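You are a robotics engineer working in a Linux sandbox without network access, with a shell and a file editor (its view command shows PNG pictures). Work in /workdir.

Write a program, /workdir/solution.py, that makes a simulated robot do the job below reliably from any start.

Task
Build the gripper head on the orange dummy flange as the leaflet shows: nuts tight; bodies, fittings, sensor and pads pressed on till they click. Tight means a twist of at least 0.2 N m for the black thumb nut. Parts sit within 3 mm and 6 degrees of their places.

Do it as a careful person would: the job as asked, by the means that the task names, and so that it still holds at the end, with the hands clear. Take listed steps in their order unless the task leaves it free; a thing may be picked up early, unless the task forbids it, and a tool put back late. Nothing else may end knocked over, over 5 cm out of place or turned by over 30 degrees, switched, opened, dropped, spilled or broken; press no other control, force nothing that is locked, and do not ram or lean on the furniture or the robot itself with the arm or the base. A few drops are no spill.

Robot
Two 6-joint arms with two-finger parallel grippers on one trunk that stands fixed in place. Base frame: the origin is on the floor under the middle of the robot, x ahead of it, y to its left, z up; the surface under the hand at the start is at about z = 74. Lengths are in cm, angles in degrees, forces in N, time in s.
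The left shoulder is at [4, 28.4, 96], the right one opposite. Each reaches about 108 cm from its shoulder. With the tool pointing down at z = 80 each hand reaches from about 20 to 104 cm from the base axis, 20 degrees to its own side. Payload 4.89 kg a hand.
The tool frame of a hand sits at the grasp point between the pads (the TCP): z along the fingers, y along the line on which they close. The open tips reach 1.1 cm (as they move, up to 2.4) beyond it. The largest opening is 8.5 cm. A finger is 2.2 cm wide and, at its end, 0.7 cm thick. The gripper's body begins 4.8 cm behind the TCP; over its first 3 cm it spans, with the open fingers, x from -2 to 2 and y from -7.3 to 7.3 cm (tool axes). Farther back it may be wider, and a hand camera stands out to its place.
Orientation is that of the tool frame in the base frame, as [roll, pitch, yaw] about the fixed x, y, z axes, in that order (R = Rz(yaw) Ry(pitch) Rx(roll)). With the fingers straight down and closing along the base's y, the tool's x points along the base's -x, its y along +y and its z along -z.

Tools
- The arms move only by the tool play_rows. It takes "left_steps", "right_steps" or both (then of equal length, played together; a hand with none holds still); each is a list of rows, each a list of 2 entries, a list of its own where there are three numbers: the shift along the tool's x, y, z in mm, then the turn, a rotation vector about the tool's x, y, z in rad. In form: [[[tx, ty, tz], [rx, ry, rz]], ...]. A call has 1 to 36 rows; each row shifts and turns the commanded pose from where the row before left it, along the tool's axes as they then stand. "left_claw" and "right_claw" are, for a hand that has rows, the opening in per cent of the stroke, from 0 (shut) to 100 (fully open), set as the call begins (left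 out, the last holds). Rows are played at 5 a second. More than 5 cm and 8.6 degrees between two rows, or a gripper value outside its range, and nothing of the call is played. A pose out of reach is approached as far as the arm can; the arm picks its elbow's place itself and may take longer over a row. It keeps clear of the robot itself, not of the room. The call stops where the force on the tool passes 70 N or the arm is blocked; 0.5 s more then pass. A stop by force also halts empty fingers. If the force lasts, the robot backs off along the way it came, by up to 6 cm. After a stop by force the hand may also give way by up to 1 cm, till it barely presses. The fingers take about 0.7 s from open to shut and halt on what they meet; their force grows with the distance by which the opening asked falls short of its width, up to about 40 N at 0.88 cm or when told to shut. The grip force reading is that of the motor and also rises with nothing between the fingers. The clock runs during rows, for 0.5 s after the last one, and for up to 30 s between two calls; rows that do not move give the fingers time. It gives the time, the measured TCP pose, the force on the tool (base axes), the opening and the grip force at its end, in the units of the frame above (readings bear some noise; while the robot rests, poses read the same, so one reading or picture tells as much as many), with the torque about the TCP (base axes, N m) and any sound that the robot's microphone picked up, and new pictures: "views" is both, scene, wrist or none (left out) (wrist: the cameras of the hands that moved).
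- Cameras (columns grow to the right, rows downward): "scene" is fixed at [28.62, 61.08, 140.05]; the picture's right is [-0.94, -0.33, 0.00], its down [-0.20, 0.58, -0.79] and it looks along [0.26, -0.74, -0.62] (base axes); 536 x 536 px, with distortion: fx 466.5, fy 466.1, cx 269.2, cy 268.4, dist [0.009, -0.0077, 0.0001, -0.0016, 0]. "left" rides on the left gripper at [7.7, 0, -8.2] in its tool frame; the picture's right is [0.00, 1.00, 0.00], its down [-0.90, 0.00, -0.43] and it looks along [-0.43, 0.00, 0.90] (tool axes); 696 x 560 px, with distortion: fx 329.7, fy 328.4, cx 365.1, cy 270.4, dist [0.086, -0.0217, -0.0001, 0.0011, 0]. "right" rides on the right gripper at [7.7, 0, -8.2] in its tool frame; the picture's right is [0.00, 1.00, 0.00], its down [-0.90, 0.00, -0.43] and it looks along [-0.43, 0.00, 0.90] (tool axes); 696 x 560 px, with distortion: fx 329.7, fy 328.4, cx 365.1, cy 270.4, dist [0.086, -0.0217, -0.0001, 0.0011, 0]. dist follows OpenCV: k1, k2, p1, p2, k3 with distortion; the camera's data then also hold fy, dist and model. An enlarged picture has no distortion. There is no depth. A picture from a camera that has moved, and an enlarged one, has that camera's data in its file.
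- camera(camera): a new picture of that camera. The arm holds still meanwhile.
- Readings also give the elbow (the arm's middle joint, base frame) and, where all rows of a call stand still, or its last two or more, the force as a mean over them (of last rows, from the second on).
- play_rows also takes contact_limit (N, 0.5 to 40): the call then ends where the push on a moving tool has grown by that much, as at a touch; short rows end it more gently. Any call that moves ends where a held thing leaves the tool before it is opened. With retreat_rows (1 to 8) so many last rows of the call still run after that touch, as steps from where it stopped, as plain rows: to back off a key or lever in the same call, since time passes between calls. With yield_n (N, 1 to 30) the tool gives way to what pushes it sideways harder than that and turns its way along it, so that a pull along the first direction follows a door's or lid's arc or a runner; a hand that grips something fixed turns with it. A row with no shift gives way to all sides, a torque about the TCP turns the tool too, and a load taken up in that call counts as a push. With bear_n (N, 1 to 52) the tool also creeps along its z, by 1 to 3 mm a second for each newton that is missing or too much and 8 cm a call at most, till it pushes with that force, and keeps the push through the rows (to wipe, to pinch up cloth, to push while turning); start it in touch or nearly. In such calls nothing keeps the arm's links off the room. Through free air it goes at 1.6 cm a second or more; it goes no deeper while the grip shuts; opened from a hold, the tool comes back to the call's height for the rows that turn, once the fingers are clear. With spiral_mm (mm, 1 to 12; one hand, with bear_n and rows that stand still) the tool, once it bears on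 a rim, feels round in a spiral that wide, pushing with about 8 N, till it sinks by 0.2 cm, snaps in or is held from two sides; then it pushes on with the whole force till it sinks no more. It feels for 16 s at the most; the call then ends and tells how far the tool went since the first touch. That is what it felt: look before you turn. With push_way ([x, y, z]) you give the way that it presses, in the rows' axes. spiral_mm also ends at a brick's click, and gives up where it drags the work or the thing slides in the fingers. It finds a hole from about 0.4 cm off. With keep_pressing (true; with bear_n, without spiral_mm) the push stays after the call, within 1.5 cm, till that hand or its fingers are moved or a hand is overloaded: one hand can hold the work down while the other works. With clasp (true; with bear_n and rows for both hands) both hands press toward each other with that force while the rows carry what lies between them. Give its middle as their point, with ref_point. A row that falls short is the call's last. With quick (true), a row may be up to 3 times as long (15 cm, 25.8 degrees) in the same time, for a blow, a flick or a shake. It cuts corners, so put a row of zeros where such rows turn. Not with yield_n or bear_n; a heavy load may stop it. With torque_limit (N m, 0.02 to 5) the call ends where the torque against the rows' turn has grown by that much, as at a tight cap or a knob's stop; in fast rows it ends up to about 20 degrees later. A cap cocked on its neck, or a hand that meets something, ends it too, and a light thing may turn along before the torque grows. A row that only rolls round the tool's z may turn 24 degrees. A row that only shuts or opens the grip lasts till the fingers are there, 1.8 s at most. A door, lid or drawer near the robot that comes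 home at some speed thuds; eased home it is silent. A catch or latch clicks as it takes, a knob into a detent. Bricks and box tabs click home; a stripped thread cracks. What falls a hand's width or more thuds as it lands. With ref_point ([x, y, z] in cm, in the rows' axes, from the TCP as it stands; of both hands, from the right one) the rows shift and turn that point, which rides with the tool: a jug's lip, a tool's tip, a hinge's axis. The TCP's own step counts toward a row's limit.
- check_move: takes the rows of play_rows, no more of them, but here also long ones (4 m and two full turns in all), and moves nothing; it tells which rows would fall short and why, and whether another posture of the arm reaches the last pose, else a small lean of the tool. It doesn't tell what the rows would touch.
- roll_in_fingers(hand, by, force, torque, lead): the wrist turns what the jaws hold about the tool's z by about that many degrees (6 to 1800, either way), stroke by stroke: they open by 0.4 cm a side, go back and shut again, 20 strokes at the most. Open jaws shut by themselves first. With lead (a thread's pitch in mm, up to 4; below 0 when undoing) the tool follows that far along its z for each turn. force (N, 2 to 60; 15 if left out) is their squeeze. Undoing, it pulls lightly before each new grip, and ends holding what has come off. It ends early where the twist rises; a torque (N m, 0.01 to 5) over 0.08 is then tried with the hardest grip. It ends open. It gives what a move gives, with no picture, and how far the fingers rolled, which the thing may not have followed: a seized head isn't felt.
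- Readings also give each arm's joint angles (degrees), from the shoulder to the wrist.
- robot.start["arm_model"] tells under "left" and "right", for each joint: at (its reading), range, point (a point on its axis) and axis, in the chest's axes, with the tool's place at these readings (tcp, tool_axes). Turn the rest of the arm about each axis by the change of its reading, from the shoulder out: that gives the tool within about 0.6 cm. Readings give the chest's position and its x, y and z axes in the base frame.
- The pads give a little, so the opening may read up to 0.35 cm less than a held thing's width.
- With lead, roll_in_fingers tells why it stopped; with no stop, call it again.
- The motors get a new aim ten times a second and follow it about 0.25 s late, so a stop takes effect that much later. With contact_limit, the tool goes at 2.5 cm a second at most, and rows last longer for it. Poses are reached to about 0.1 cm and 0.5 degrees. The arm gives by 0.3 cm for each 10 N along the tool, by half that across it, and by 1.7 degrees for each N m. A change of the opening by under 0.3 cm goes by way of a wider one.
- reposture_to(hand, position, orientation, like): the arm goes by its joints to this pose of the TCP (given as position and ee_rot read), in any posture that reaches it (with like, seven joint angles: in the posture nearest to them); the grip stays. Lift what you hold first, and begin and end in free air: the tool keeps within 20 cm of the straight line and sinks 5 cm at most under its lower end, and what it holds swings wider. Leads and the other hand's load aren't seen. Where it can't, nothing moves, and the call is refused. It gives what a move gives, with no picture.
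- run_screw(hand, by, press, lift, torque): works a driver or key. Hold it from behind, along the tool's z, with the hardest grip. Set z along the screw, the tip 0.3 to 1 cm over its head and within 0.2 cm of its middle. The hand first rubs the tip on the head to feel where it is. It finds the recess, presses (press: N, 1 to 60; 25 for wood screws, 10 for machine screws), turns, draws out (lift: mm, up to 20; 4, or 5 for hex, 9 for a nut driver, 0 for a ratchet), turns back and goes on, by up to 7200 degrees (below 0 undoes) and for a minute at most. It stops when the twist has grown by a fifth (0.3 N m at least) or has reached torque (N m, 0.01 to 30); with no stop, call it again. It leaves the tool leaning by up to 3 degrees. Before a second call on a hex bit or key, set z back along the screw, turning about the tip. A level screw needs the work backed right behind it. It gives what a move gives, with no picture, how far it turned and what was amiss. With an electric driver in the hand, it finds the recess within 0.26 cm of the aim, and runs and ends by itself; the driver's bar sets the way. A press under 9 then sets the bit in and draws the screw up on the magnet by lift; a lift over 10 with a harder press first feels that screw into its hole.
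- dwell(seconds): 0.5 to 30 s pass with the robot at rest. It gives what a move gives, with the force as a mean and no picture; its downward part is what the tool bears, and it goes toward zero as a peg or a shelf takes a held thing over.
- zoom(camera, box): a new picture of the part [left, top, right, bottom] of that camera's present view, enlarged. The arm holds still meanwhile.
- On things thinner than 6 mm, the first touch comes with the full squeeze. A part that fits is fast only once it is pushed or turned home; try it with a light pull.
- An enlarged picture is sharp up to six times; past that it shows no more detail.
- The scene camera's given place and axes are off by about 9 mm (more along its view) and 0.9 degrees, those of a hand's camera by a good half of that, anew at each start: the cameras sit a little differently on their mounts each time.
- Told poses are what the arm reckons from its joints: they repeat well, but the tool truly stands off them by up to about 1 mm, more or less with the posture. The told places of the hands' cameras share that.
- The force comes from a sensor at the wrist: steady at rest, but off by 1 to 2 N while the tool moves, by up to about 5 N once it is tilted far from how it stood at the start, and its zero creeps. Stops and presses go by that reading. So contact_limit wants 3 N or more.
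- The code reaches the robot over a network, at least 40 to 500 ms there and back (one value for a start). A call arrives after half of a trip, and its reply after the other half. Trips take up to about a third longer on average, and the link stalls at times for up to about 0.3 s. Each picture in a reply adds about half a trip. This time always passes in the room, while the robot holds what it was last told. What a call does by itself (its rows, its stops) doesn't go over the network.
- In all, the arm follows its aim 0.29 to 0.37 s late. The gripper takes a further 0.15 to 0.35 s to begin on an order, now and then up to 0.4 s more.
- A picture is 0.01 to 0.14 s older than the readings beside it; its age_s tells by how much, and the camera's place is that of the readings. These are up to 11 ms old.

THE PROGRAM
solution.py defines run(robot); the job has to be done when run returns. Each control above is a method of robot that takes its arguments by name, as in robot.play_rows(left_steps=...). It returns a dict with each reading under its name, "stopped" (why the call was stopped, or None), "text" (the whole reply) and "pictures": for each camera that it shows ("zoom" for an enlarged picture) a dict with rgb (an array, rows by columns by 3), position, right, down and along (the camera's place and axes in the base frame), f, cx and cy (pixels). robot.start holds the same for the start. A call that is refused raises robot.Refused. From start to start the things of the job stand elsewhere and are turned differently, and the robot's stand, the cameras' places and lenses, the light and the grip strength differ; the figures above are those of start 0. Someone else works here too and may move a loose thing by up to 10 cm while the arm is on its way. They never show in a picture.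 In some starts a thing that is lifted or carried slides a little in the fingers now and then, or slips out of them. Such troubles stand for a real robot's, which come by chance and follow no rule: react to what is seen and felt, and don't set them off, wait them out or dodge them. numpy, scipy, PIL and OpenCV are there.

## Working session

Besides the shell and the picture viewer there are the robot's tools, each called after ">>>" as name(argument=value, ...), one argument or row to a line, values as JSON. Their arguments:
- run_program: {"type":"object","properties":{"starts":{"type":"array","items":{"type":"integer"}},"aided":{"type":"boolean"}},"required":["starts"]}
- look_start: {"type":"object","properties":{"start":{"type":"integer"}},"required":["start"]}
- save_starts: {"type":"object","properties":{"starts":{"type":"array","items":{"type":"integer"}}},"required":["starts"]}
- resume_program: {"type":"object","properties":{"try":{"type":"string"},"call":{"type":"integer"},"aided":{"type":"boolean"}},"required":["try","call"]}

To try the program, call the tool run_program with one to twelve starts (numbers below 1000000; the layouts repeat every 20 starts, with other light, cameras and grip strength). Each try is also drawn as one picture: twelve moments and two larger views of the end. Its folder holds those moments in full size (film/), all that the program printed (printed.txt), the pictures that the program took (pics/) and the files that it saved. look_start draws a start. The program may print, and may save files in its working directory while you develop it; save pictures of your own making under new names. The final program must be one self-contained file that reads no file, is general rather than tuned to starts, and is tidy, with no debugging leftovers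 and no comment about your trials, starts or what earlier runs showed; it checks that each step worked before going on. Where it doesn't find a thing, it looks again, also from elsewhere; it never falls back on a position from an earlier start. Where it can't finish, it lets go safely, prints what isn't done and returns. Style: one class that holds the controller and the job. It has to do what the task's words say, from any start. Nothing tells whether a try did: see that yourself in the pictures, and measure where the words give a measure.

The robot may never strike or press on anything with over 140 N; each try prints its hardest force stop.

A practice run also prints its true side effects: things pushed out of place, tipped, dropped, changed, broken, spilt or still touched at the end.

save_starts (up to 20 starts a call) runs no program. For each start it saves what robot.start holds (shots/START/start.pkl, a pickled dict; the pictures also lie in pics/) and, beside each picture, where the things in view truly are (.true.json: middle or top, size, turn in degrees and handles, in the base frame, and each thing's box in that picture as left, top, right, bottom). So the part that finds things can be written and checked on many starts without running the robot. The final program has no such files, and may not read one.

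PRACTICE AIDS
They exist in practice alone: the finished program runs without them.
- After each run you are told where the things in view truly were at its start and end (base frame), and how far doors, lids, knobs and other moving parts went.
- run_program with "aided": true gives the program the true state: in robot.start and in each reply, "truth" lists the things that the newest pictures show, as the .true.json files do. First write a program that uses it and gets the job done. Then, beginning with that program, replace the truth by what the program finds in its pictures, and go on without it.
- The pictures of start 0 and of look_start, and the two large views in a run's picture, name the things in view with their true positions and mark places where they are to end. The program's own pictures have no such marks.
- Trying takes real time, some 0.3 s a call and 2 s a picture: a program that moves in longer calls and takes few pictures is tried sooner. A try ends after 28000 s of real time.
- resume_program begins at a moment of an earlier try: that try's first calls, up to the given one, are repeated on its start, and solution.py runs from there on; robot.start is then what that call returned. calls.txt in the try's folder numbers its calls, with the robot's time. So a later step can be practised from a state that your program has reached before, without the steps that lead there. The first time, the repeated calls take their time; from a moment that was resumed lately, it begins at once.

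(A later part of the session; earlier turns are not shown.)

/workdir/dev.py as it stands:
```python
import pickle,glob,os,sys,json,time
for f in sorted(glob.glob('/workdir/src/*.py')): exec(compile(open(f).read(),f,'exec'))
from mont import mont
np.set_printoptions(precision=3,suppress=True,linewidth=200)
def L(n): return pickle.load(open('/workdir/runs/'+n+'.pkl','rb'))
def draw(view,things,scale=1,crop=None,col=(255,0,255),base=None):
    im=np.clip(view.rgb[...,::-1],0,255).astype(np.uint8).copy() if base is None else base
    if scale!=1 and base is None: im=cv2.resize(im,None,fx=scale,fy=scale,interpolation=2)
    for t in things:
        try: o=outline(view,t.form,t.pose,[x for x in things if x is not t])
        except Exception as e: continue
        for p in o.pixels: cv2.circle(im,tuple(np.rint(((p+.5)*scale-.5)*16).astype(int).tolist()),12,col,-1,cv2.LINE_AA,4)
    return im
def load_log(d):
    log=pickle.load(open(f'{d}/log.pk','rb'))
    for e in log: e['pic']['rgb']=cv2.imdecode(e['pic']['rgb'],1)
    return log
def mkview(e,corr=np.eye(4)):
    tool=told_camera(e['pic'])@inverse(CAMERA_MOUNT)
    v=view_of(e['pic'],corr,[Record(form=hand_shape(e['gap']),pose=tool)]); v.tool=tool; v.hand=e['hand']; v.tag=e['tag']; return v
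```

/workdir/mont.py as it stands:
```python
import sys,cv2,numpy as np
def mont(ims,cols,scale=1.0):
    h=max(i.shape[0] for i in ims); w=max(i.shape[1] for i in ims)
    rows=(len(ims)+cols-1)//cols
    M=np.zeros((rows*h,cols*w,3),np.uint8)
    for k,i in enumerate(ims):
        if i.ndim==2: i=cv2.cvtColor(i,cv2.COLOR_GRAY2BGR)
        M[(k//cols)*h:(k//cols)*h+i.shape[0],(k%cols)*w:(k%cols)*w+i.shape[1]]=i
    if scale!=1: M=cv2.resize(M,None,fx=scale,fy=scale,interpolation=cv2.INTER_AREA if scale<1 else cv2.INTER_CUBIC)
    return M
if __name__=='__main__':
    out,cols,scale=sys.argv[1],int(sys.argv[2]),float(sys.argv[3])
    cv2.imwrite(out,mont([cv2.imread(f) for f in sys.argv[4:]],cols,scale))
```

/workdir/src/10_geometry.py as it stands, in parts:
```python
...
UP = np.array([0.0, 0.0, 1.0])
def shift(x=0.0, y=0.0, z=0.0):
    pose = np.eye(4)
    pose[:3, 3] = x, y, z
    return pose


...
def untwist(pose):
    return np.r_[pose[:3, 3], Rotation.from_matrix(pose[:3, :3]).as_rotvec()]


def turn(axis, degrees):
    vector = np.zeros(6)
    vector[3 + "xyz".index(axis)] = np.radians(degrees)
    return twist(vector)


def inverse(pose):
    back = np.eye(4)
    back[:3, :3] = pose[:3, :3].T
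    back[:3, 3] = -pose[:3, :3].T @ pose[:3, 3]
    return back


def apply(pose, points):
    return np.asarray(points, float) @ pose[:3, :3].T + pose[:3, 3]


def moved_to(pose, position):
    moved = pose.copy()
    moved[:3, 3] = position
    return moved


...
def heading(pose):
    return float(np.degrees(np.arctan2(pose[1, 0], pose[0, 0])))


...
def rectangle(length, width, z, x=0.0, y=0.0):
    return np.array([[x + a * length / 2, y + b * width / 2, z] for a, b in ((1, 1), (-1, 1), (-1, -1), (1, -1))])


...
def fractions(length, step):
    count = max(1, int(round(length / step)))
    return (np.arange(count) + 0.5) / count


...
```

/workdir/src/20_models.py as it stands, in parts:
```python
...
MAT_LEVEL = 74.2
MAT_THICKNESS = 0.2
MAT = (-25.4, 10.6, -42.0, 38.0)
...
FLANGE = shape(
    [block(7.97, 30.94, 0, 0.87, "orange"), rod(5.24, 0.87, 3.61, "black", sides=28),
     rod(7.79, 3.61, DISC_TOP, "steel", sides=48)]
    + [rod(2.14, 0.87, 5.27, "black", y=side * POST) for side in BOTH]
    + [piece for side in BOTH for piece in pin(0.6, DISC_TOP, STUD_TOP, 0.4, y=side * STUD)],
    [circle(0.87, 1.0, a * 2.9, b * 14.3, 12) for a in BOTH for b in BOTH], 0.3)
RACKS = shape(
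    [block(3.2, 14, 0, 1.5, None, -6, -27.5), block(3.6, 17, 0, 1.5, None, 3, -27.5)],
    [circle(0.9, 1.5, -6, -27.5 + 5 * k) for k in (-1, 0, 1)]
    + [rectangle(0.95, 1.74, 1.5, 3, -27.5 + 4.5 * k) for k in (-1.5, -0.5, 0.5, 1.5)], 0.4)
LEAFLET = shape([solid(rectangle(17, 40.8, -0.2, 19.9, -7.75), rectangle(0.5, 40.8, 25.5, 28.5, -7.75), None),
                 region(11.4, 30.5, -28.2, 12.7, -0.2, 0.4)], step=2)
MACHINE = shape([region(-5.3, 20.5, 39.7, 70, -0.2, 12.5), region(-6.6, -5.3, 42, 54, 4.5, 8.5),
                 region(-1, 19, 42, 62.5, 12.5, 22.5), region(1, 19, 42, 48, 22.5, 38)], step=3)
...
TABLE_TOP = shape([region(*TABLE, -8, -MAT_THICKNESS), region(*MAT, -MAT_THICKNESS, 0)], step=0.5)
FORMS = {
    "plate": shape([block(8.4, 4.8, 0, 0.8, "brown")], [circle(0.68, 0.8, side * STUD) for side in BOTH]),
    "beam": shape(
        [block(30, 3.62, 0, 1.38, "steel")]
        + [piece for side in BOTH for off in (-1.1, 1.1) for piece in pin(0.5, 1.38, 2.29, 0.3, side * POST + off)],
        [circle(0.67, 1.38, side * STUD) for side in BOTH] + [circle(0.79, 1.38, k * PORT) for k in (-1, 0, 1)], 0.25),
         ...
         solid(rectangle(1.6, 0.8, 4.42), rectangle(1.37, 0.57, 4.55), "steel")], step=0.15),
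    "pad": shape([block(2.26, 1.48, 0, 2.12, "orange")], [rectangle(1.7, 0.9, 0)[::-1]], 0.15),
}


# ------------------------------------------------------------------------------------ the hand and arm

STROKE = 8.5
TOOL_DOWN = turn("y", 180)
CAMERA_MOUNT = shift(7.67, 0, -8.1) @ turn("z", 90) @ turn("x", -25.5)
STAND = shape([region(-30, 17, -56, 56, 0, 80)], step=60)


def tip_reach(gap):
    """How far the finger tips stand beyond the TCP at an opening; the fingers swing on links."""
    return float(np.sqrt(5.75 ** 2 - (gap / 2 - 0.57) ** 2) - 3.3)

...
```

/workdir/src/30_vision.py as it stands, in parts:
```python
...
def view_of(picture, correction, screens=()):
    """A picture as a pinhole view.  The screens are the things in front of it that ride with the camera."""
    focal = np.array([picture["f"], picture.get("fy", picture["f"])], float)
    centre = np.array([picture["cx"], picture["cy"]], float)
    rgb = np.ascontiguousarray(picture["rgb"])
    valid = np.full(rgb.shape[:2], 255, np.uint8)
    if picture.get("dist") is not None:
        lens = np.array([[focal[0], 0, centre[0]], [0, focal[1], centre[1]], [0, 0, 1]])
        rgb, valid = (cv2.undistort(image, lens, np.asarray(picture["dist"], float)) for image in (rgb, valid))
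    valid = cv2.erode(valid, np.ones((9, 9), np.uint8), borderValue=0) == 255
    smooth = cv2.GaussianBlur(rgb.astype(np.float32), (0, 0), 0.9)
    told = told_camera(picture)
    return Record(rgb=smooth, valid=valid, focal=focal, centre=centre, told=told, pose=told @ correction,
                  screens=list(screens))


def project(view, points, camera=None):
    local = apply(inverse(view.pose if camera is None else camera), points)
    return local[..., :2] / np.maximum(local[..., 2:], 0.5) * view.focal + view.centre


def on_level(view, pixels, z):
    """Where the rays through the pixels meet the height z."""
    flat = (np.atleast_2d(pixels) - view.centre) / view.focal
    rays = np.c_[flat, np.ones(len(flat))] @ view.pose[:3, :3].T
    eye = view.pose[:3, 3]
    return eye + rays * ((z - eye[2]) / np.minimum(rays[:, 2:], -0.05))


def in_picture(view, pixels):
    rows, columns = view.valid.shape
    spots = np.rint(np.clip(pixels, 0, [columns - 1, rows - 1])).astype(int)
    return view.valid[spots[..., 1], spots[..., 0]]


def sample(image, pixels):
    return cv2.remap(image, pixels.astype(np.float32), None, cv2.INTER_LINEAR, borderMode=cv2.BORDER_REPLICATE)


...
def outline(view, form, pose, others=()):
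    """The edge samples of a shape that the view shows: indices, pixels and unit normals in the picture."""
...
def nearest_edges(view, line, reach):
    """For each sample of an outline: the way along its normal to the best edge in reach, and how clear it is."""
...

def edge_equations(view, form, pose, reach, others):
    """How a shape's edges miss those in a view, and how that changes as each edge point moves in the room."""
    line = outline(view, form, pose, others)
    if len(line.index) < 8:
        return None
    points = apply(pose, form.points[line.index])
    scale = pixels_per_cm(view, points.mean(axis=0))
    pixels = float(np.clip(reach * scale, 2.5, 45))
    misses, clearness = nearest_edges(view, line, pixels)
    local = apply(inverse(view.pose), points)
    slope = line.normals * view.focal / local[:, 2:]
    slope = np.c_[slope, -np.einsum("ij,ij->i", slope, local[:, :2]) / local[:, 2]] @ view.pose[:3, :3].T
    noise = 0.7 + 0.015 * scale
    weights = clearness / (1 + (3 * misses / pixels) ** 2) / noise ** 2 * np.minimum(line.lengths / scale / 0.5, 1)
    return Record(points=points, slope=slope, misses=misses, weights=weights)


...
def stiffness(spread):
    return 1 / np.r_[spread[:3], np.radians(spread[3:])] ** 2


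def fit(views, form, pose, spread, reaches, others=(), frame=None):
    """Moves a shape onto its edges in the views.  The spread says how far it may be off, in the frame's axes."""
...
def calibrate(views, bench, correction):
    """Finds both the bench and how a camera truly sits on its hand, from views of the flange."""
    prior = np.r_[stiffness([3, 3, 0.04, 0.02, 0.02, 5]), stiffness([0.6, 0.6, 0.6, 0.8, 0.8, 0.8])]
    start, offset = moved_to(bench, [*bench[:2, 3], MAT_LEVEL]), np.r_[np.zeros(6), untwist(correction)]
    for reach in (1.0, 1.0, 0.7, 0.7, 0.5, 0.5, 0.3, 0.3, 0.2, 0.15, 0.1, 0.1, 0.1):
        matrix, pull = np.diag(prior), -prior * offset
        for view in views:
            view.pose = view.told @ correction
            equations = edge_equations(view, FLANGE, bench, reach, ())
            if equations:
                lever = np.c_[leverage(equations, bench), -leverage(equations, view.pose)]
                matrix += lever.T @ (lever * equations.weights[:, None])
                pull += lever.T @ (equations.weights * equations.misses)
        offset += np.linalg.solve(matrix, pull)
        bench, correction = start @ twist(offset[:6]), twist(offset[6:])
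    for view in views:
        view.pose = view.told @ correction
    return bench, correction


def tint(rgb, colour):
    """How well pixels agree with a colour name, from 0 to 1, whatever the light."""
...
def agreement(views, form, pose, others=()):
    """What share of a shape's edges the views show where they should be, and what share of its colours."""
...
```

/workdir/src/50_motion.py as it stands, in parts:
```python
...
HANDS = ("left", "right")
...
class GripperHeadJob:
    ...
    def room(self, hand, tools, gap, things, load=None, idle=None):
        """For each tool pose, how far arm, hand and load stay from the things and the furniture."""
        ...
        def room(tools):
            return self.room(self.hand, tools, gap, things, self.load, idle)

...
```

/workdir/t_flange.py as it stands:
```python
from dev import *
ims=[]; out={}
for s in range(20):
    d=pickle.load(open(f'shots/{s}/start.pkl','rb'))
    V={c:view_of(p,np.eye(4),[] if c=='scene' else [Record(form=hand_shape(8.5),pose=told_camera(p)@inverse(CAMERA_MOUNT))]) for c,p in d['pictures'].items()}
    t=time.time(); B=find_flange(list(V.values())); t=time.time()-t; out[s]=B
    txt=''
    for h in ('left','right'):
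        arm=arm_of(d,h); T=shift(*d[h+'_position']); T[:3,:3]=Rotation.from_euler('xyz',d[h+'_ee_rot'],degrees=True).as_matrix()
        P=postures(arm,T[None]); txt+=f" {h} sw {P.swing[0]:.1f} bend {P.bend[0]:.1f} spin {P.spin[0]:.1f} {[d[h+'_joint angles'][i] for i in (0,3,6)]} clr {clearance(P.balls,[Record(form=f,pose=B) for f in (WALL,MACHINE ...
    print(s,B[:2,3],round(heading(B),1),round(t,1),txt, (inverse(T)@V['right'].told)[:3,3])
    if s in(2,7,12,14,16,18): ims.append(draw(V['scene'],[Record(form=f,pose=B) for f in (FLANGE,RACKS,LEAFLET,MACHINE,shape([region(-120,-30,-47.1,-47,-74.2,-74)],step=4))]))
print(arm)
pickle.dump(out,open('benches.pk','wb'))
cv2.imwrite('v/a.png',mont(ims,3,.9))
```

```bash
cd /workdir && python3 - <<'E'
s=open('src/30_vision.py').read()
s=s.replace('''def edge_equations(view, form, pose, reach, others):
    """How a shape's edges miss those in a view, and how that changes as each edge point moves in the room."""
''','''def edge_field(rgb):
    """Two numbers a pixel: a vector that is about 1 long on a clear edge and turns twice as fast as the edge."""
    gx, gy = (cv2.Sobel(rgb, -1, *order, ksize=1, scale=0.5) for order in ((1, 0), (0, 1)))
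    field = cv2.GaussianBlur(np.dstack([(gx * gx - gy * gy).sum(axis=2), (2 * gx * gy).sum(axis=2)]), (0, 0), 0.8)
    power = np.linalg.norm(field, axis=2)
    return field / (cv2.dilate(power, np.ones((3, 3))) + 9)[..., None]


def best_shift(field, line, reach):
    """The shift, within reach, that lays most of an outline on edges, and the length that then lies on them."""
    reach = np.broadcast_to(np.ceil(reach).astype(int), 2)
    spots = np.rint(line.pixels).astype(int)
    low, size = spots.min(axis=0), np.ptp(spots, axis=0) + 1
    x, y = line.normals.T
    stamp = np.zeros((size[1], size[0], 2), np.float32)
    np.add.at(stamp, tuple((spots - low).T[::-1]), np.c_[x * x - y * y, 2 * x * y] * line.lengths[:, None])
    window = cv2.warpAffine(field, np.c_[np.eye(2), reach - low], tuple((size + 2 * reach).tolist()))
    _, length, _, corner = cv2.minMaxLoc(cv2.matchTemplate(window, stamp, cv2.TM_CCORR))
    return corner - reach, length


def edge_equations(view, form, pose, reach, others):
    """How a shape's edges miss those in a view, and how that changes as each edge point moves in the room.

    With a long reach the outline is matched as a whole, with a short one sample by sample."""
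''')
s=s.replace('''    pixels = float(np.clip(reach * scale, 2.5, 45))
    misses, clearness = nearest_edges(view, line, pixels)
''','''    if reach > 0.65:
        misses, trust = line.normals @ best_shift(view.field, line, reach * scale)[0], 0.3
    else:
        pixels = float(np.clip(reach * scale, 2.5, 45))
        misses, clearness = nearest_edges(view, line, pixels)
        trust = clearness / (1 + (3 * misses / pixels) ** 2)
''')
s=s.replace('''    weights = clearness / (1 + (3 * misses / pixels) ** 2) / noise ** 2 * np''','''    weights = trust / noise ** 2 * np''')
s=s.replace('''    return Record(rgb=smooth, valid=valid, focal=focal, centre=centre, told=told, pose=told @ correction,
                  screens=list(screens))''','''    return Record(rgb=smooth, field=edge_field(smooth) * valid[..., None], valid=valid, focal=focal, centre=centre,
                  told=told, pose=told @ correction, screens=list(screens))''')
s=s.replace("for reach in (1.0, 1.0, 0.7, 0.7, 0.5, 0.5, 0.3, 0.3, 0.2, 0.15, 0.1, 0.1, 0.1):","for reach in (4, 2, 0.6, 0.6, 0.5, 0.4, 0.3, 0.3, 0.2, 0.15, 0.1, 0.1, 0.1):")
s=s.replace("stiffness([3, 3, 0.04, 0.02, 0.02, 5])","stiffness([3, 3, 0.15, 0.3, 0.3, 5])")
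open('src/30_vision.py','w').write(s)
E
cat > t_cal.py <<'E'
from dev import *
B=pickle.load(open('benches.pk','rb'))
rng=np.random.default_rng(0); out={}
for d in sorted(glob.glob('runs/00[67]_*')):
    log=load_log(d); s=int(d.split('start')[1]); out[d]={}
    for hand in HANDS:
        V=[mkview(e) for e in log if e['tag']=='cal' and e['hand']==hand]
        res=[]
        for k in range(3):
            b0=B[s%20]@shift(*rng.uniform(-1.2,1.2,2))@turn('z',rng.uniform(-2,2))
            b,c=calibrate(V,b0,np.eye(4)); res.append((agreement(V,FLANGE,b).edges,b,c))
        a,b,c=max(res,key=lambda r:r[0]); out[d][hand]=(b,c)
        u=untwist(b);w=untwist(c)
        print(s,hand[0],np.round([r[0] for r in res],2),u[:3].round(2),np.degrees(u[3:]).round(2),w[:3].round(2),np.degrees(w[3:]).round(2))
pickle.dump(out,open('cal.pk','wb'))
E
time python3 t_cal.py; python3 t_flange.py | tail -22
```

```text
22 l [0.92 0.92 0.92] [ 47.01 -12.    74.22] [-0.01  0.1  -0.39] [ 0.27  0.35 -0.16] [ 0.67 -0.26 -0.02]
22 r [0.93 0.93 0.93] [ 46.91 -11.98  74.19] [ 0.02  0.2  -0.21] [-0.27  0.19  0.61] [-0.31  0.36 -0.14]
31 l [0.93 0.93 0.93] [ 86.93 -11.92  74.13] [ 0.18  0.24 -0.35] [0.04 0.34 0.08] [ 0.16 -0.49  0.18]
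31 r [0.92 0.92 0.92] [ 87.05 -11.86  74.34] [ 0.14  0.06 -0.01] [-0.14 -0.07  0.15] [-0.08 -0.18 -0.4 ]
20 l [0.93 0.93 0.93] [ 61.98 -12.07  74.17] [-0.11  0.05  0.3 ] [ 0.24  0.6  -0.01] [ 0.32  0.05 -0.4 ]
20 r [0.93 0.93 0.93] [ 61.94 -12.03  74.2 ] [-0.07  0.09  0.26] [ 0.06  0.18 -0.32] [-0.44 -0.02 -0.41]
23 l [0.91 0.91 0.91] [ 67.09 -11.95  74.28] [ 0.04 -0.08 -0.27] [0.43 0.21 0.54] [-0.07 -0.36 -0.13]
23 r [0.92 0.92 0.92] [ 67.   -11.98  74.17] [ 0.04  0.09 -0.21] [-0.65 -0.42  0.2 ] [ 0.34  0.09 -0.14]
25 l [0.92 0.92 0.92] [ 71.95 -12.03  74.16] [-0.06  0.04 -0.06] [ 0.6  -0.52 -0.62] [0.02 0.38 0.33]
25 r [0.93 0.93 0.93] [ 71.98 -11.95  74.28] [-0.06  0.    0.  ] [0.13 0.14 0.95] [-0.39 -0.25  0.52]
26 l [0.9 0.9 0.9] [ 61.98 -12.06  74.2 ] [-0.03 -0.04  0.2 ] [-0.3   0.13 -0.03] [-0.35  0.38  0.29]
26 r [0.93 0.93 0.93] [ 62.12 -11.96  74.35] [ 0.05 -0.28  0.03] [ 0.23 -0.02 -0.91] [0.52 0.15 0.11]
27 l [0.91 0.91 0.91] [ 72.1  -16.98  74.22] [ 0.02 -0.01  0.07] [-0.02 -0.06 -0.08] [-0.74  0.01 -0.21]
27 r [0.93 0.93 0.93] [ 72.12 -17.08  74.33] [0.02 0.   0.24] [ 0.09 -0.37 -0.23] [-0.4   0.55 -0.32]
28 l [0.91 0.91 0.91] [ 61.91 -22.05  74.22] [-0.01  0.12  0.04] [-0.65  0.22 -0.1 ] [ 0.3   0.11 -0.4 ]
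28 r [0.92 0.92 0.92] [ 61.98 -21.96  74.16] [-0.04  0.02  0.13] [0.31 0.25 0.02] [ 0.14 -0.31 -0.38]
29 l [0.93 0.93 0.93] [ 71.99 -12.01  74.21] [0.01 0.08 0.02] [ 0.37 -0.25 -0.88] [0.11 0.25 0.03]
29 r [0.94 0.94 0.94] [ 71.93 -12.11  74.09] [-0.02  0.06  0.02] [-0.11 -0.23 -0.27] [ 0.39 -0.03 -0.11]
30 l [0.94 0.94 0.94] [ 76.92 -12.03  74.23] [-0.12  0.14  0.09] [0.44 0.77 0.38] [-0.32 -0.48 -0.32]
30 r [0.93 0.93 0.93] [ 76.95 -11.99  74.18] [-0.09  0.19  0.17] [-0.06  0.16  0.41] [ 0.26  0.52 -0.05]
33 l [0.92 0.92 0.92] [ 67.06 -11.99  74.2 ] [ 0.01 -0.   -0.1 ] [-0.1  -0.01 -0.49] [ 0.1   0.79 -0.07]
33 r [0.93 0.93 0.93] [ 67.05 -12.05  74.22] [-0.03  0.05  0.06] [0.13 0.43 0.31] [ 0.59 -0.1   0.  ]
34 l [0.9 0.9 0.9] [ 46.9  -12.01  74.22] [-0.12  0.18  0.53] [ 0.12 -0.09  0.33] [ 0.16  0.55 -0.23]
34 r [0.91 0.91 0.91] [ 46.97 -11.99  74.24] [-0.06  0.07  0.18] [ 0.16 -0.04 -0.18] [-0.1   0.01  0.03]
35 l [0.9 0.9 0.9] [ 62.   -11.95  74.17] [-0.    0.09  0.14] [-0.2   0.01 -1.01] [0.52 0.14 0.1 ]
35 r [0.9 0.9 0.9] [ 62.01 -11.92  74.19] [ 0.04  0.07 -0.09] [0.04 0.04 1.03] [-0.05  0.29  0.01]
38 l [0.93 0.93 0.93] [ 77.02 -17.01  74.14] [-0.    0.1   0.12] [0.42 0.13 0.69] [-0.42 -0.46 -0.07]
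38 r [0.92 0.92 0.92] [ 76.99 -17.03  74.18] [ 0.05  0.04 -0.04] [0.38 0.16 0.47] [ 0.8   0.37 -0.29]
0 [ 62.096 -12.234] -0.4 0.7  left sw -8.6 bend 79.6 spin 8.6 [8.5, 79.6, 8.5] clr 19.2 right sw -13.5 bend 85.3 spin 13.5 [-13.5, 85.3, -13.5] clr 0.8 [ 7.73  0.02 -8.11]
1 [ 72.209 -12.102] 0.2 0.8  left sw -13.4 bend 92.7 spin 13.4 [13.4, 92.8, 13.4] clr 17.3 right sw -4.8 bend 97.8 spin 4.8 [-4.8, 97.7, -4.8] clr 8.4 [ 7.63  0.04 -8.11]
2 [ 46.867 -12.19 ] 0.0 0.7  left sw -26.1 bend 75.9 spin 26.1 [26.1, 76.0, 26.1] clr 17.3 right sw -12.3 bend 115.4 spin 12.2 [-12.3, 115.4, -12.2] clr 6.8 [ 7.66   0.027 -8.12 ]
3 [ 66.888 -12.07 ] 0.2 0.8  left sw -14.9 bend 88.8 spin 14.9 [14.8, 88.7, 14.8] clr 19.1 right sw -5.0 bend 86.6 spin 5.0 [-5.0, 86.6, -5.0] clr 7.7 [ 7.67 -0.05 -8.11]
4 [ 68.769 -22.55 ] 0.6 0.7  left sw -32.7 bend 65.4 spin 32.7 [32.7, 65.5, 32.7] clr 16.9 right sw -25.8 bend 93.6 spin 25.7 [-25.9, 93.7, -25.8] clr 4.9 [ 7.64  -0.013 -8.1  ]
5 [ 71.907 -12.023] -0.4 0.7  left sw -15.4 bend 95.2 spin 15.4 [15.4, 95.2, 15.4] clr 14.8 right sw 3.9 bend 98.7 spin -3.9 [3.9, 98.7, 3.9] clr 11.0 [ 7.61  -0.006 -8.1  ]
6 [ 62.283 -11.68 ] -0.7 0.8  left sw -22.9 bend 83.5 spin 22.9 [22.9, 83.5, 22.9] clr 15.2 right sw -15.7 bend 101.4 spin 15.7 [-15.7, 101.4, -15.8] clr 2.1 [ 7.64 -0.02 -8.09]
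7 [ 71.288 -16.63 ] 0.1 0.7  left sw -19.1 bend 77.5 spin 19.1 [19.1, 77.5, 19.1] clr 9.7 right sw -4.6 bend 108.8 spin 4.6 [-4.6, 108.8, -4.6] clr 13.6 [ 7.7   0.07 -8.13]
8 [ 62.515 -21.323] 0.8 0.7  left sw -27.0 bend 82.6 spin 26.9 [27.0, 82.6, 27.0] clr 10.5 right sw -11.8 bend 99.2 spin 11.8 [-11.8, 99.3, -11.8] clr 14.4 [ 7.62  0.   -8.07]
9 [ 71.885 -12.336] 0.5 0.7  left sw -18.7 bend 88.2 spin 18.7 [18.7, 88.2, 18.7] clr 13.8 right sw -0.7 bend 102.6 spin 0.7 [-0.7, 102.6, -0.7] clr 12.0 [ 7.6  -0.03 -8.12]
10 [ 77.513 -10.73 ] 0.1 0.7  left sw -14.1 bend 94.3 spin 14.2 [14.1, 94.3, 14.1] clr 20.0 right sw -13.0 bend 91.2 spin 13.1 [-13.0, 91.1, -13.1] clr 0.1 [ 7.622 -0.027 -8.097]
11 [ 87.063 -11.161] 1.7 0.7  left sw -7.8 bend 92.9 spin 7.8 [7.8, 93.0, 7.8] clr 20.0 right sw -8.6 bend 83.4 spin 8.6 [-8.6, 83.4, -8.6] clr 4.5 [ 7.68   0.036 -8.1  ]
12 [ 57.208 -22.537] 0.4 0.7  left sw -36.0 bend 77.1 spin 36.0 [36.0, 77.0, 36.0] clr 18.6 right sw -30.1 bend 91.3 spin 30.1 [-30.1, 91.2, -30.1] clr 2.1 [ 7.756  0.02  -8.104]
13 [ 68.177 -12.417] -0.2 0.9  left sw -0.2 bend 90.1 spin 0.2 [0.2, 90.0, 0.2] clr 11.7 right sw 9.2 bend 94.4 spin -9.3 [9.2, 94.4, 9.3] clr 11.7 [ 7.76  -0.019 -8.08 ]
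14 [ 46.412 -11.487] 0.2 0.7  left sw -25.1 bend 84.3 spin 25.1 [25.1, 84.3, 25.1] clr 11.7 right sw -21.8 bend 117.9 spin 21.8 [-21.8, 117.9, -21.8] clr 0.5 [ 7.72  0.06 -8.1 ]
15 [ 62.243 -11.964] 0.1 0.8  left sw -22.8 bend 88.7 spin 22.8 [22.8, 88.7, 22.8] clr 10.8 right sw -8.0 bend 97.7 spin 7.9 [-8.0, 97.8, -8.0] clr 6.4 [ 7.65   0.007 -8.09 ]
16 [ 87.997 -11.878] -0.3 0.7  left sw -21.1 bend 89.1 spin 21.1 [21.1, 89.1, 21.1] clr 20.0 right sw -12.4 bend 109.9 spin 12.4 [-12.4, 109.9, -12.4] clr 4.5 [ 7.616  0.032 -7.983]
17 [ 67.088 -22.78 ] -0.5 1.0  left sw -21.1 bend 91.3 spin 21.1 [21.2, 91.3, 21.2] clr 10.4 right sw -12.8 bend 105.6 spin 12.8 [-12.8, 105.6, -12.8] clr 15.8 [ 7.64 -0.04 -8.11]
18 [ 76.609 -18.998] -1.0 0.8  left sw -26.0 bend 82.3 spin 26.0 [26.0, 82.3, 26.0] clr 17.8 right sw -24.0 bend 103.9 spin 24.0 [-24.0, 103.9, -24.0] clr 2.9 [ 7.75  0.01 -8.11]
19 [ 61.233 -17.151] -0.2 0.8  left sw -27.1 bend 75.2 spin 27.0 [27.0, 75.4, 27.0] clr 16.7 right sw -18.2 bend 99.3 spin 18.0 [-18.2, 99.3, -18.0] clr 3.9 [ 7.696  0.043 -8.123]
namespace(base=array([  5.992, -42.001,  95.99 ]), upper=np.float64(42.50076095228654), fore=np.float64(39.197316884854516), shoulder=np.float64(13.800082552003278), offset=np.float64(13.404166536166642), hand=np.float64(24.2036550005462), wrist=np.float64(9.997906915880762))
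real	0m37.590s
user	0m38.045s
sys	0m0.720s
```

```bash
cd /workdir && cat > src/40_finder.py <<'E'


# ---------------------------------------------------------------------------------- finding the parts

def resting(form, rotation, place):
    """The pose of a turned shape that rests on the level of a place, with its middle over it."""
    middle = apply(rotation, form.middle)
    return shift(*(place - [middle[0], middle[1], apply(rotation, form.corners)[:, 2].min()])) @ rotation


def middle_of(part):
    return apply(part.pose, part.form.middle)


def ground_level(bench, point):
    x, y, _ = apply(inverse(bench), point)
    return MAT_LEVEL - (0 if MAT[0] < x < MAT[1] and MAT[2] < y < MAT[3] else MAT_THICKNESS)


def silhouette(view, things, margin):
    """The pixels that the things cover, widened by so many pixels."""
    mask = np.zeros(view.valid.shape, np.uint8)
    for thing in things:
        for piece in thing.form.pieces:
            corners = apply(inverse(view.pose) @ thing.pose, np.vstack([piece.foot, piece.top]))
            ahead, behind = corners[corners[:, 2] > 1][:, None], corners[corners[:, 2] <= 1]
            cuts = ahead + (behind - ahead) * (ahead[..., 2:] - 1) / (ahead - behind)[..., 2:]
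            if len(ahead):
                pixels = project(view, np.vstack([ahead[:, 0], cuts.reshape(-1, 3)]), np.eye(4))
                cv2.fillConvexPoly(mask, cv2.convexHull(np.rint(pixels).astype(np.int32)), 1)
    return cv2.dilate(mask, cv2.getStructuringElement(cv2.MORPH_ELLIPSE, (2 * int(margin) + 1,) * 2)) > 0


def strange_spots(view, bench, things, bare=()):
    """Clusters of edges over the table that none of the things explains.  Bare things may have others on them."""
    scale = view.focal[0] / (view.pose[2, 3] - MAT_LEVEL)
    table = Record(form=TABLE_TOP, pose=bench)
    covering = [thing for thing in things if not any(thing is other for other in bare)]
    free = view.valid & silhouette(view, [table], 1.5 * scale) & ~silhouette(view, covering + view.screens, 0.3 * scale)
    lines = np.zeros(free.shape, np.uint8)
    for thing in [table, *bare]:
        line = outline(view, thing.form, thing.pose)
        for pixel, half in zip(line.pixels, line.normals[:, ::-1] * [0.5, -0.5] * line.lengths[:, None]):
            ends = np.rint([pixel - half, pixel + half]).astype(int).tolist()
            cv2.line(lines, *ends, 1, int((0.8 if thing is table else 0.3) * scale))
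    open_field = view.field * (free & (lines == 0))[..., None]
    strong = (np.linalg.norm(cv2.GaussianBlur(open_field, (0, 0), 1), axis=2) > 0.4).astype(np.uint8)
    _, labels, stats, _ = cv2.connectedComponentsWithStats(strong)
    strong &= (stats[:, 2:4].max(axis=1) > 0.45 * scale)[labels]
    joined = cv2.dilate(strong, cv2.getStructuringElement(cv2.MORPH_ELLIPSE, (int(0.7 * scale),) * 2))
    count, labels = cv2.connectedComponents(joined)
    rim = ~view.valid | silhouette(view, view.screens, 0.3 * scale)
    spots = []
    for label in range(1, count):
        cluster = labels == label
        pixels = np.argwhere(cluster & (strong > 0))[:, ::-1]
        length = len(pixels) / 2.5 / scale
        if length > 2:
            spots.append(Record(view=view, pixels=pixels, length=length, whole=not (cluster & rim).any(), free=free))
    return spots


def plan_of(spot, place, half, scale):
    """The surroundings of a spot as its camera would see them if it looked straight down."""
    view, size = spot.view, int(2 * half * scale)
    plan = Record(pose=moved_to(turn("x", 180), view.pose[:3, 3]), centre=np.zeros(2), screens=[],
                  focal=np.full(2, scale * (view.pose[2, 3] - place[2])), valid=np.ones((size, size), bool))
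    plan.centre = size / 2 - project(plan, place)
    grid = np.stack(np.meshgrid(np.arange(size), np.arange(size)), axis=-1).reshape(-1, 2)
    pixels = project(view, on_level(plan, grid, place[2])).reshape(size, size, 2)
    plan.field = edge_field(sample(view.rgb, pixels)) * sample(spot.free.astype(np.float32), pixels)[..., None]
    return plan


def guesses(spot, level, kind, rests):
    """The poses in which a kind of part, resting on a level, fits a spot best, each with its merit."""
    form = FORMS[kind]
    scale, found = float(np.clip(45 / form.radius, 7, 14)), []
    points = on_level(spot.view, spot.pixels, level + 1)
    centre, extent = (points.min(axis=0) + points.max(axis=0)) / 2, np.ptp(points, axis=0)[:2]
    colours = set(form.skin_colours) - {"steel", "black"}
    near = (spot.pixels[:, None] + np.array([[4, 0], [-4, 0], [0, 4], [0, -4]]))[:8000]
    if np.linalg.norm(extent) < 0.6 * form.radius or any(tint(sample(spot.view.rgb, near), c).sum() < 15 for c in colours):
        return []
    plan = plan_of(spot, centre, extent.max() / 2 + 1.4 * form.radius + 2, scale)
    for rotation, period in rests:
        height = apply(resting(form, rotation, np.zeros(3)), form.middle)[2]
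        place = on_level(plan, project(plan, centre), level + height)[0] - height * UP
        swing = np.linalg.norm(apply(rotation, form.corners - form.middle)[:, :2], axis=1).max() * scale
        tried = []
        for yaw in period * fractions(np.radians(period) * swing, 3):
            pose = resting(form, turn("z", yaw) @ rotation, place)
            line = outline(plan, form, pose)
            pixels, length = best_shift(plan.field, line, (extent / 2 + 0.3 * form.radius) * scale)
            way = on_level(plan, project(plan, centre) + pixels, level + height)[0] - place
            tried.append(((length - 0.25 * line.lengths.sum()) / scale, shift(*way[:2]) @ pose))
        merits = np.array([merit for merit, _ in tried])
        peaks = np.flatnonzero((merits >= np.roll(merits, 1)) & (merits >= np.roll(merits, -1)))
        found += [tried[k] for k in peaks[np.argsort(-merits[peaks])[:1 + (period > 180)]]]
    return found


def measure(views, kind, pose, others, slack=0.3):
    """A part fitted to the views from a rough pose, with how well they bear it out."""
    form = FORMS[kind]
    pose = fit(views, form, pose, [1, 1, 0.15, 2, 2, 10], (slack, slack, 0.2, 0.15, 0.12), others)
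    match = agreement(views, form, pose, others)
    return Record(kind=kind, form=form, pose=pose, edges=match.edges, colours=match.colours, length=match.length,
                  sure=match.edges > 0.6 and match.colours > 0.6)


def identify(spot, views, levels, kinds, things):
    """The part that explains a spot best, or None.  Lying poses are tried when no upright one is convincing."""
    best = None
    for chosen in (slice(0, 1), slice(1, None)):
        found = [(merit, kind, pose) for level in levels for kind in kinds
                 for merit, pose in guesses(spot, level, kind, RESTS[kind][chosen]) if merit > 0]
        for _, kind, pose in sorted(found, key=lambda entry: -entry[0])[:6]:
            part = measure([spot.view], kind, pose, things)
            if part.edges > 0.5 and part.colours > 0.5:
                part = measure(views, kind, part.pose, things)
                part.merit = part.length * (1 - 0.55 / max(part.edges, 0.1))
                if part.sure and (best is None or part.merit > best.merit):
                    best = part
        if best and best.edges > 0.75:
            break
    return best


def find_parts(views, bench, things, kinds):
    """The parts of these kinds that the views show on the table, besides the things that are known."""
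    parts, tried = [], set()
    spots = [strange_spots(view, bench, things) for view in views]
    while True:
        fresh = [spot for some in spots for spot in some if (id(spot.view), spot.pixels.tobytes()) not in tried]
        if not fresh:
            return parts
        spot = max(fresh, key=lambda spot: spot.length * (1 if spot.whole else 0.15))
        tried.add((id(spot.view), spot.pixels.tobytes()))
        level = ground_level(bench, on_level(spot.view, spot.pixels.mean(axis=0), MAT_LEVEL + 1)[0])
        part = identify(spot, views, [level], kinds, things + parts)
        DEBUG(spot, part)
        if part:
            parts.append(part)
            spots = [strange_spots(view, bench, things + parts) if silhouette(view, [part], 0).any() else some
                     for view, some in zip(views, spots)]
E
python3 - <<'E'
s=open('/workdir/src/20_models.py').read()
s=s.replace('''[rectangle(1.7, 0.9, 0)[::-1]], 0.15),
}
''','''[rectangle(1.7, 0.9, 0)[::-1]], 0.15),
}

# How each kind can rest, upright first, and after how many degrees round the vertical it then looks the same.
RESTS = {kind: [(turn(axis, degrees), period) for axis, degrees, period in rests] for kind, rests in {
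    "plate": [("x", 0, 180)],
    "beam": [("x", 0, 180), ("x", 90, 360)],
    "nut": [("x", 0, 1), ("x", 180, 1), ("x", 90, 360), ("x", 48, 360)],
    "body": [("x", 0, 180), ("x", 180, 180), ("x", 90, 360), ("y", 90, 360)],
    "fitting": [("x", 0, 60), ("x", 180, 60), ("x", 89, 360)],
    "sensor": [("x", 0, 60), ("x", 91.5, 360)],
    "jaw": [("x", 0, 180), ("x", 95.7, 360), ("y", 96.8, 360)],
    "pad": [("x", 0, 180), ("x", 180, 180), ("x", 90, 360), ("y", 90, 360)],
}.items()}
''')
open('/workdir/src/20_models.py','w').write(s)
E
cat >> dev.py <<'E'
KN={'brown adapter plate':'plate','gripper beam':'beam','steel jaw':'jaw','black thumb nut':'nut','black gripper body':'body','blue air fitting':'fitting','orange finger pad':'pad'}
def truth(s): return [(KN.get(t['name'],t['name']),np.array(t['centre']),t['yaw'],t['tilt']) for t in json.load(open(f'/workdir/shots/{s%20}/pics/000_scene.true.json'))['things']]
def DEBUG(*a): pass
def survey(d):
    cal=pickle.load(open('/workdir/cal.pk','rb'))[d]; log=load_log(d)
    V=[mkview(e,cal[e['hand']][1]) for e in log if e['tag']=='survey']
    bs=[cal[h][0] for h in HANDS]
    bench=shift(*np.mean([b[:2,3] for b in bs],0),MAT_LEVEL)@turn('z',np.mean([heading(b) for b in bs]))
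    return V,bench,[Record(form=f,pose=bench) for f in (FLANGE,RACKS,LEAFLET,MACHINE)]
E
cat > t0.py <<'E'
from dev import *
V,bench,things=survey('runs/007_start'+sys.argv[1])
ims=[]
for v in V:
    t=time.time(); sp=strange_spots(v,bench,things); print(round(time.time()-t,2),[(round(s.length),s.whole) for s in sp])
    im=draw(v,[])
    if sp: im[~sp[0].free]//=2
    for k,s in enumerate(sp): im[s.pixels[:,1],s.pixels[:,0]]=[(0,255,0),(0,255,255),(255,255,0)][k%3] if s.whole else (0,0,255)
    ims.append(im)
cv2.imwrite('v/a.png',mont(ims,4,.55))
E
python3 t0.py 25
```

```text
0.07 [(2, False), (89, False), (9, False), (2, True), (6, True), (186, False), (39, True), (3, True), (26, False), (3, True), (3, True), (21, True), (11, True)]
0.07 [(31, False), (22, True), (3, True), (5, True), (12, True), (25, True), (10, True), (16, False), (38, True), (59, True), (16, True), (18, True)]
0.05 [(3, False), (25, False), (3, True), (28, True), (58, True), (9, True), (3, True)]
0.07 [(5, False), (13, False), (12, True), (42, True), (31, True), (46, False), (34, True), (43, True), (36, True), (49, False), (10, True), (25, True), (14, False), (25, True), (2, True), (6, True), (11, False)]
0.08 [(54, False), (36, True), (64, True), (10, False), (35, True), (197, False), (32, True), (3, True), (3, True), (3, True), (3, True), (7, True), (3, True), (71, True), (38, False), (26, True), (10, True), (5, False)]
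0.07 [(30, False), (46, True), (104, True), (264, True), (4, True), (3, True), (4, True), (3, True), (4, True), (80, False), (104, True), (3, True), (4, True), (25, False), (7, False)]
0.06 [(39, False), (135, True), (41, True), (7, False), (11, True), (32, False), (38, True), (20, True), (97, True), (24, False)]
0.07 [(10, False), (70, False), (50, False), (4, False), (21, False), (6, True), (31, True), (38, True), (31, False), (32, True), (3, True), (72, True), (12, True), (3, True), (2, True), (23, False), (38, False)]
0.07 [(7, False), (13, False), (21, False), (10, False), (11, True), (9, True), (84, True), (3, True)]
0.06 [(61, False), (23, False), (97, False), (4, True), (3, True), (31, True), (30, True), (14, True), (11, False), (63, True), (8, False), (6, False)]
0.06 [(3, False), (8, True), (238, False), (92, True), (21, False), (3, True), (14, False), (30, True), (29, True), (3, False)]
0.06 [(8, False), (19, False), (70, True), (85, True), (4, True), (131, False), (15, True), (3, True), (3, True), (3, True), (3, True), (2, True), (32, True), (50, False), (66, False), (27, False)]
```

View /workdir/v/a.png

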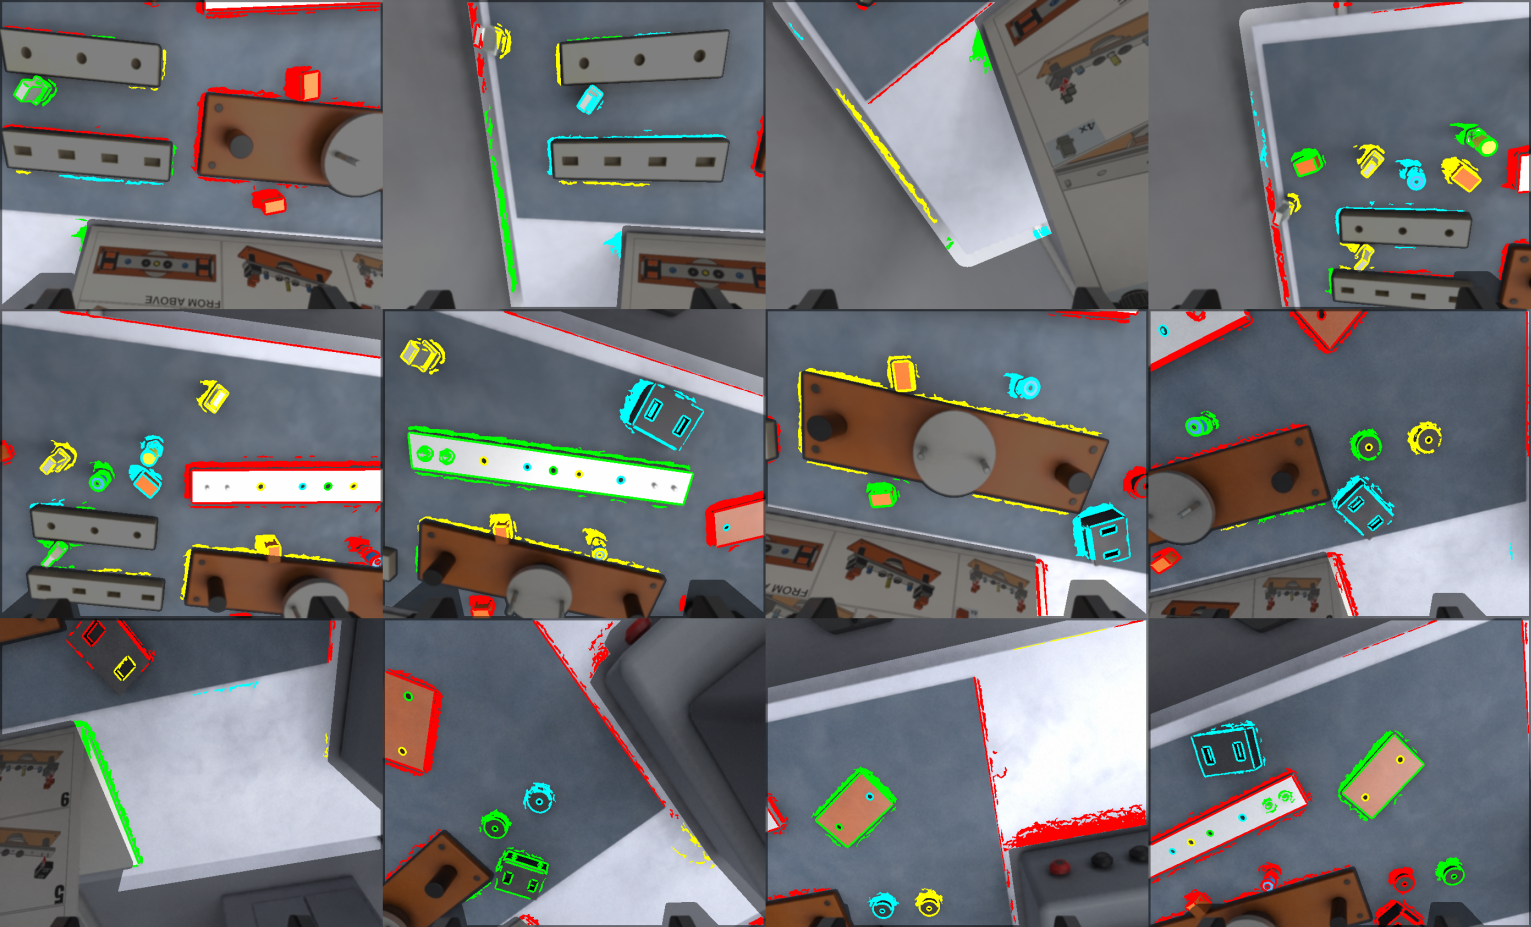

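```bash
cd /workdir && cat > t0.py <<'E'
from dev import *
def edge(V,bench,axis,val,rng,z):
    out=[]
    for v in V:
        a=np.arange(-1.0,1.0,.04)+val; b=np.arange(*rng,.5)
        A,B=np.meshgrid(a,b); P=np.dstack([A,B,A*0+z] if axis==0 else [B,A,A*0+z])
        px=project(v,apply(bench,P)); ok=in_picture(v,px).all(1)
        if ok.sum()<16: continue
        g=np.abs(np.median(np.diff(sample(v.rgb,px).mean(2),axis=1)[ok],0))
        out.append(a[g.argmax()]+.02)
    return f'{np.median(out):6.2f}±{np.std(out):.2f}' if out else '   -      '
for d in sorted(glob.glob('runs/00[67]_*')):
    V,bench,things=survey(d)
    print(d[-2:],'mat',edge(V,bench,0,-25.4,(-40,36),0),edge(V,bench,0,10.6,(-40,36),0),edge(V,bench,1,-41.6,(-24,9),0),edge(V,bench,1,38,(-24,9),0),'table',edge(V,bench,0,-27.4,(-40,36),-.2),edge(V,bench,0,32.8,(-40,36),-.2),edge(V,bench,1,-42.9,(12,30),-.2))
E
python3 t0.py
```

```text
22 mat -25.38±0.09  10.58±0.12 -42.00±0.06  38.46±0.04 table -27.02±0.12  32.78±0.04 -42.80±0.00
31 mat -25.26±0.12  10.78±0.18 -41.98±0.00  38.42±0.04 table -26.90±0.12  32.34±0.16 -42.84±0.00
20 mat -25.34±0.16  10.74±0.25 -41.90±0.04  38.52±0.02 table -26.98±0.16  32.78±0.16 -42.90±0.06
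23 mat -25.34±0.06  10.66±0.09 -41.96±0.02  38.48±0.06 table -26.98±0.05  32.78±0.04 -42.82±0.02
25 mat -25.30±0.03  10.66±0.06 -41.94±0.00  38.46±0.00 table -26.92±0.03  32.88±0.14 -42.86±0.02
26 mat -25.26±0.03  10.74±0.10 -42.02±0.00  38.40±0.02 table -26.90±0.02  32.86±0.08 -43.04±0.00
27 mat -25.30±0.09  10.66±0.05 -42.04±0.02  38.58±0.00 table -26.94±0.07  32.80±0.06 -43.00±0.04
28 mat -25.30±0.02  10.66±0.09 -41.96±0.02  38.44±0.02 table -26.94±0.02  32.76±0.06 -42.88±0.04
29 mat -25.30±0.05  10.66±0.08 -41.96±0.02  38.52±0.02 table -26.94±0.04  32.70±0.12 -42.90±0.02
30 mat -25.30±0.04  10.68±0.17 -41.90±0.04  38.50±0.04 table -26.94±0.06  32.74±0.16 -42.88±0.04
33 mat -25.30±0.02  10.66±0.23 -42.02±0.00  38.48±0.02 table -26.94±0.02  32.80±0.02 -42.94±0.02
34 mat -25.26±0.13  10.70±0.26 -41.94±0.04  38.48±0.06 table -26.90±0.11  32.76±0.18 -43.00±0.04
35 mat -25.30±0.02  10.66±0.06 -41.96±0.02  38.46±0.00 table -26.94±0.03  32.84±0.02 -42.90±0.02
38 mat -25.30±0.04  10.66±0.03 -41.98±0.00  38.52±0.02 table -26.94±0.04  32.72±0.10 -42.92±0.00
```

```bash
cd /workdir && sed -i 's/^MAT = .*/MAT = (-25.3, 10.68, -41.97, 38.48)/; s/^TABLE = .*/TABLE = (-26.94, 32.78, -42.9, 100.0)/' src/20_models.py && python3 - <<'E'
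s=open('/workdir/src/30_vision.py').read()
s=s.replace('''    power = np.linalg.norm(field, axis=2)
    return field / (cv2.dilate(power, np.ones((3, 3))) + 9)[..., None]
''','''    slope = np.sqrt(np.linalg.norm(field, axis=2))
    ridge = cv2.morphologyEx(slope, cv2.MORPH_TOPHAT, np.ones((7, 7), np.uint8))
    return field * ((ridge / (slope + 0.01)) ** 2 / (cv2.dilate(ridge, np.ones((3, 3), np.uint8)) ** 2 + 7))[..., None]
''').replace("on a clear edge and turns","on a sharp edge and turns")
open('/workdir/src/30_vision.py','w').write(s)
E
cat > t0.py <<'E'
from dev import *
V,bench,things=survey('runs/007_start'+sys.argv[1])
ims=[]
for v in V:
    t=time.time(); sp=strange_spots(v,bench,things)
    im=draw(v,[])
    if sp: im[~sp[0].free]//=2
    for k,s in enumerate(sp): im[s.pixels[:,1],s.pixels[:,0]]=[(0,255,0),(0,255,255),(255,255,0)][k%3] if s.whole else (0,0,255)
    ims.append(im)
cv2.imwrite('v/a.png',mont(ims,4,.55))
E
python3 t0.py 25
```

```text
(no output)
```

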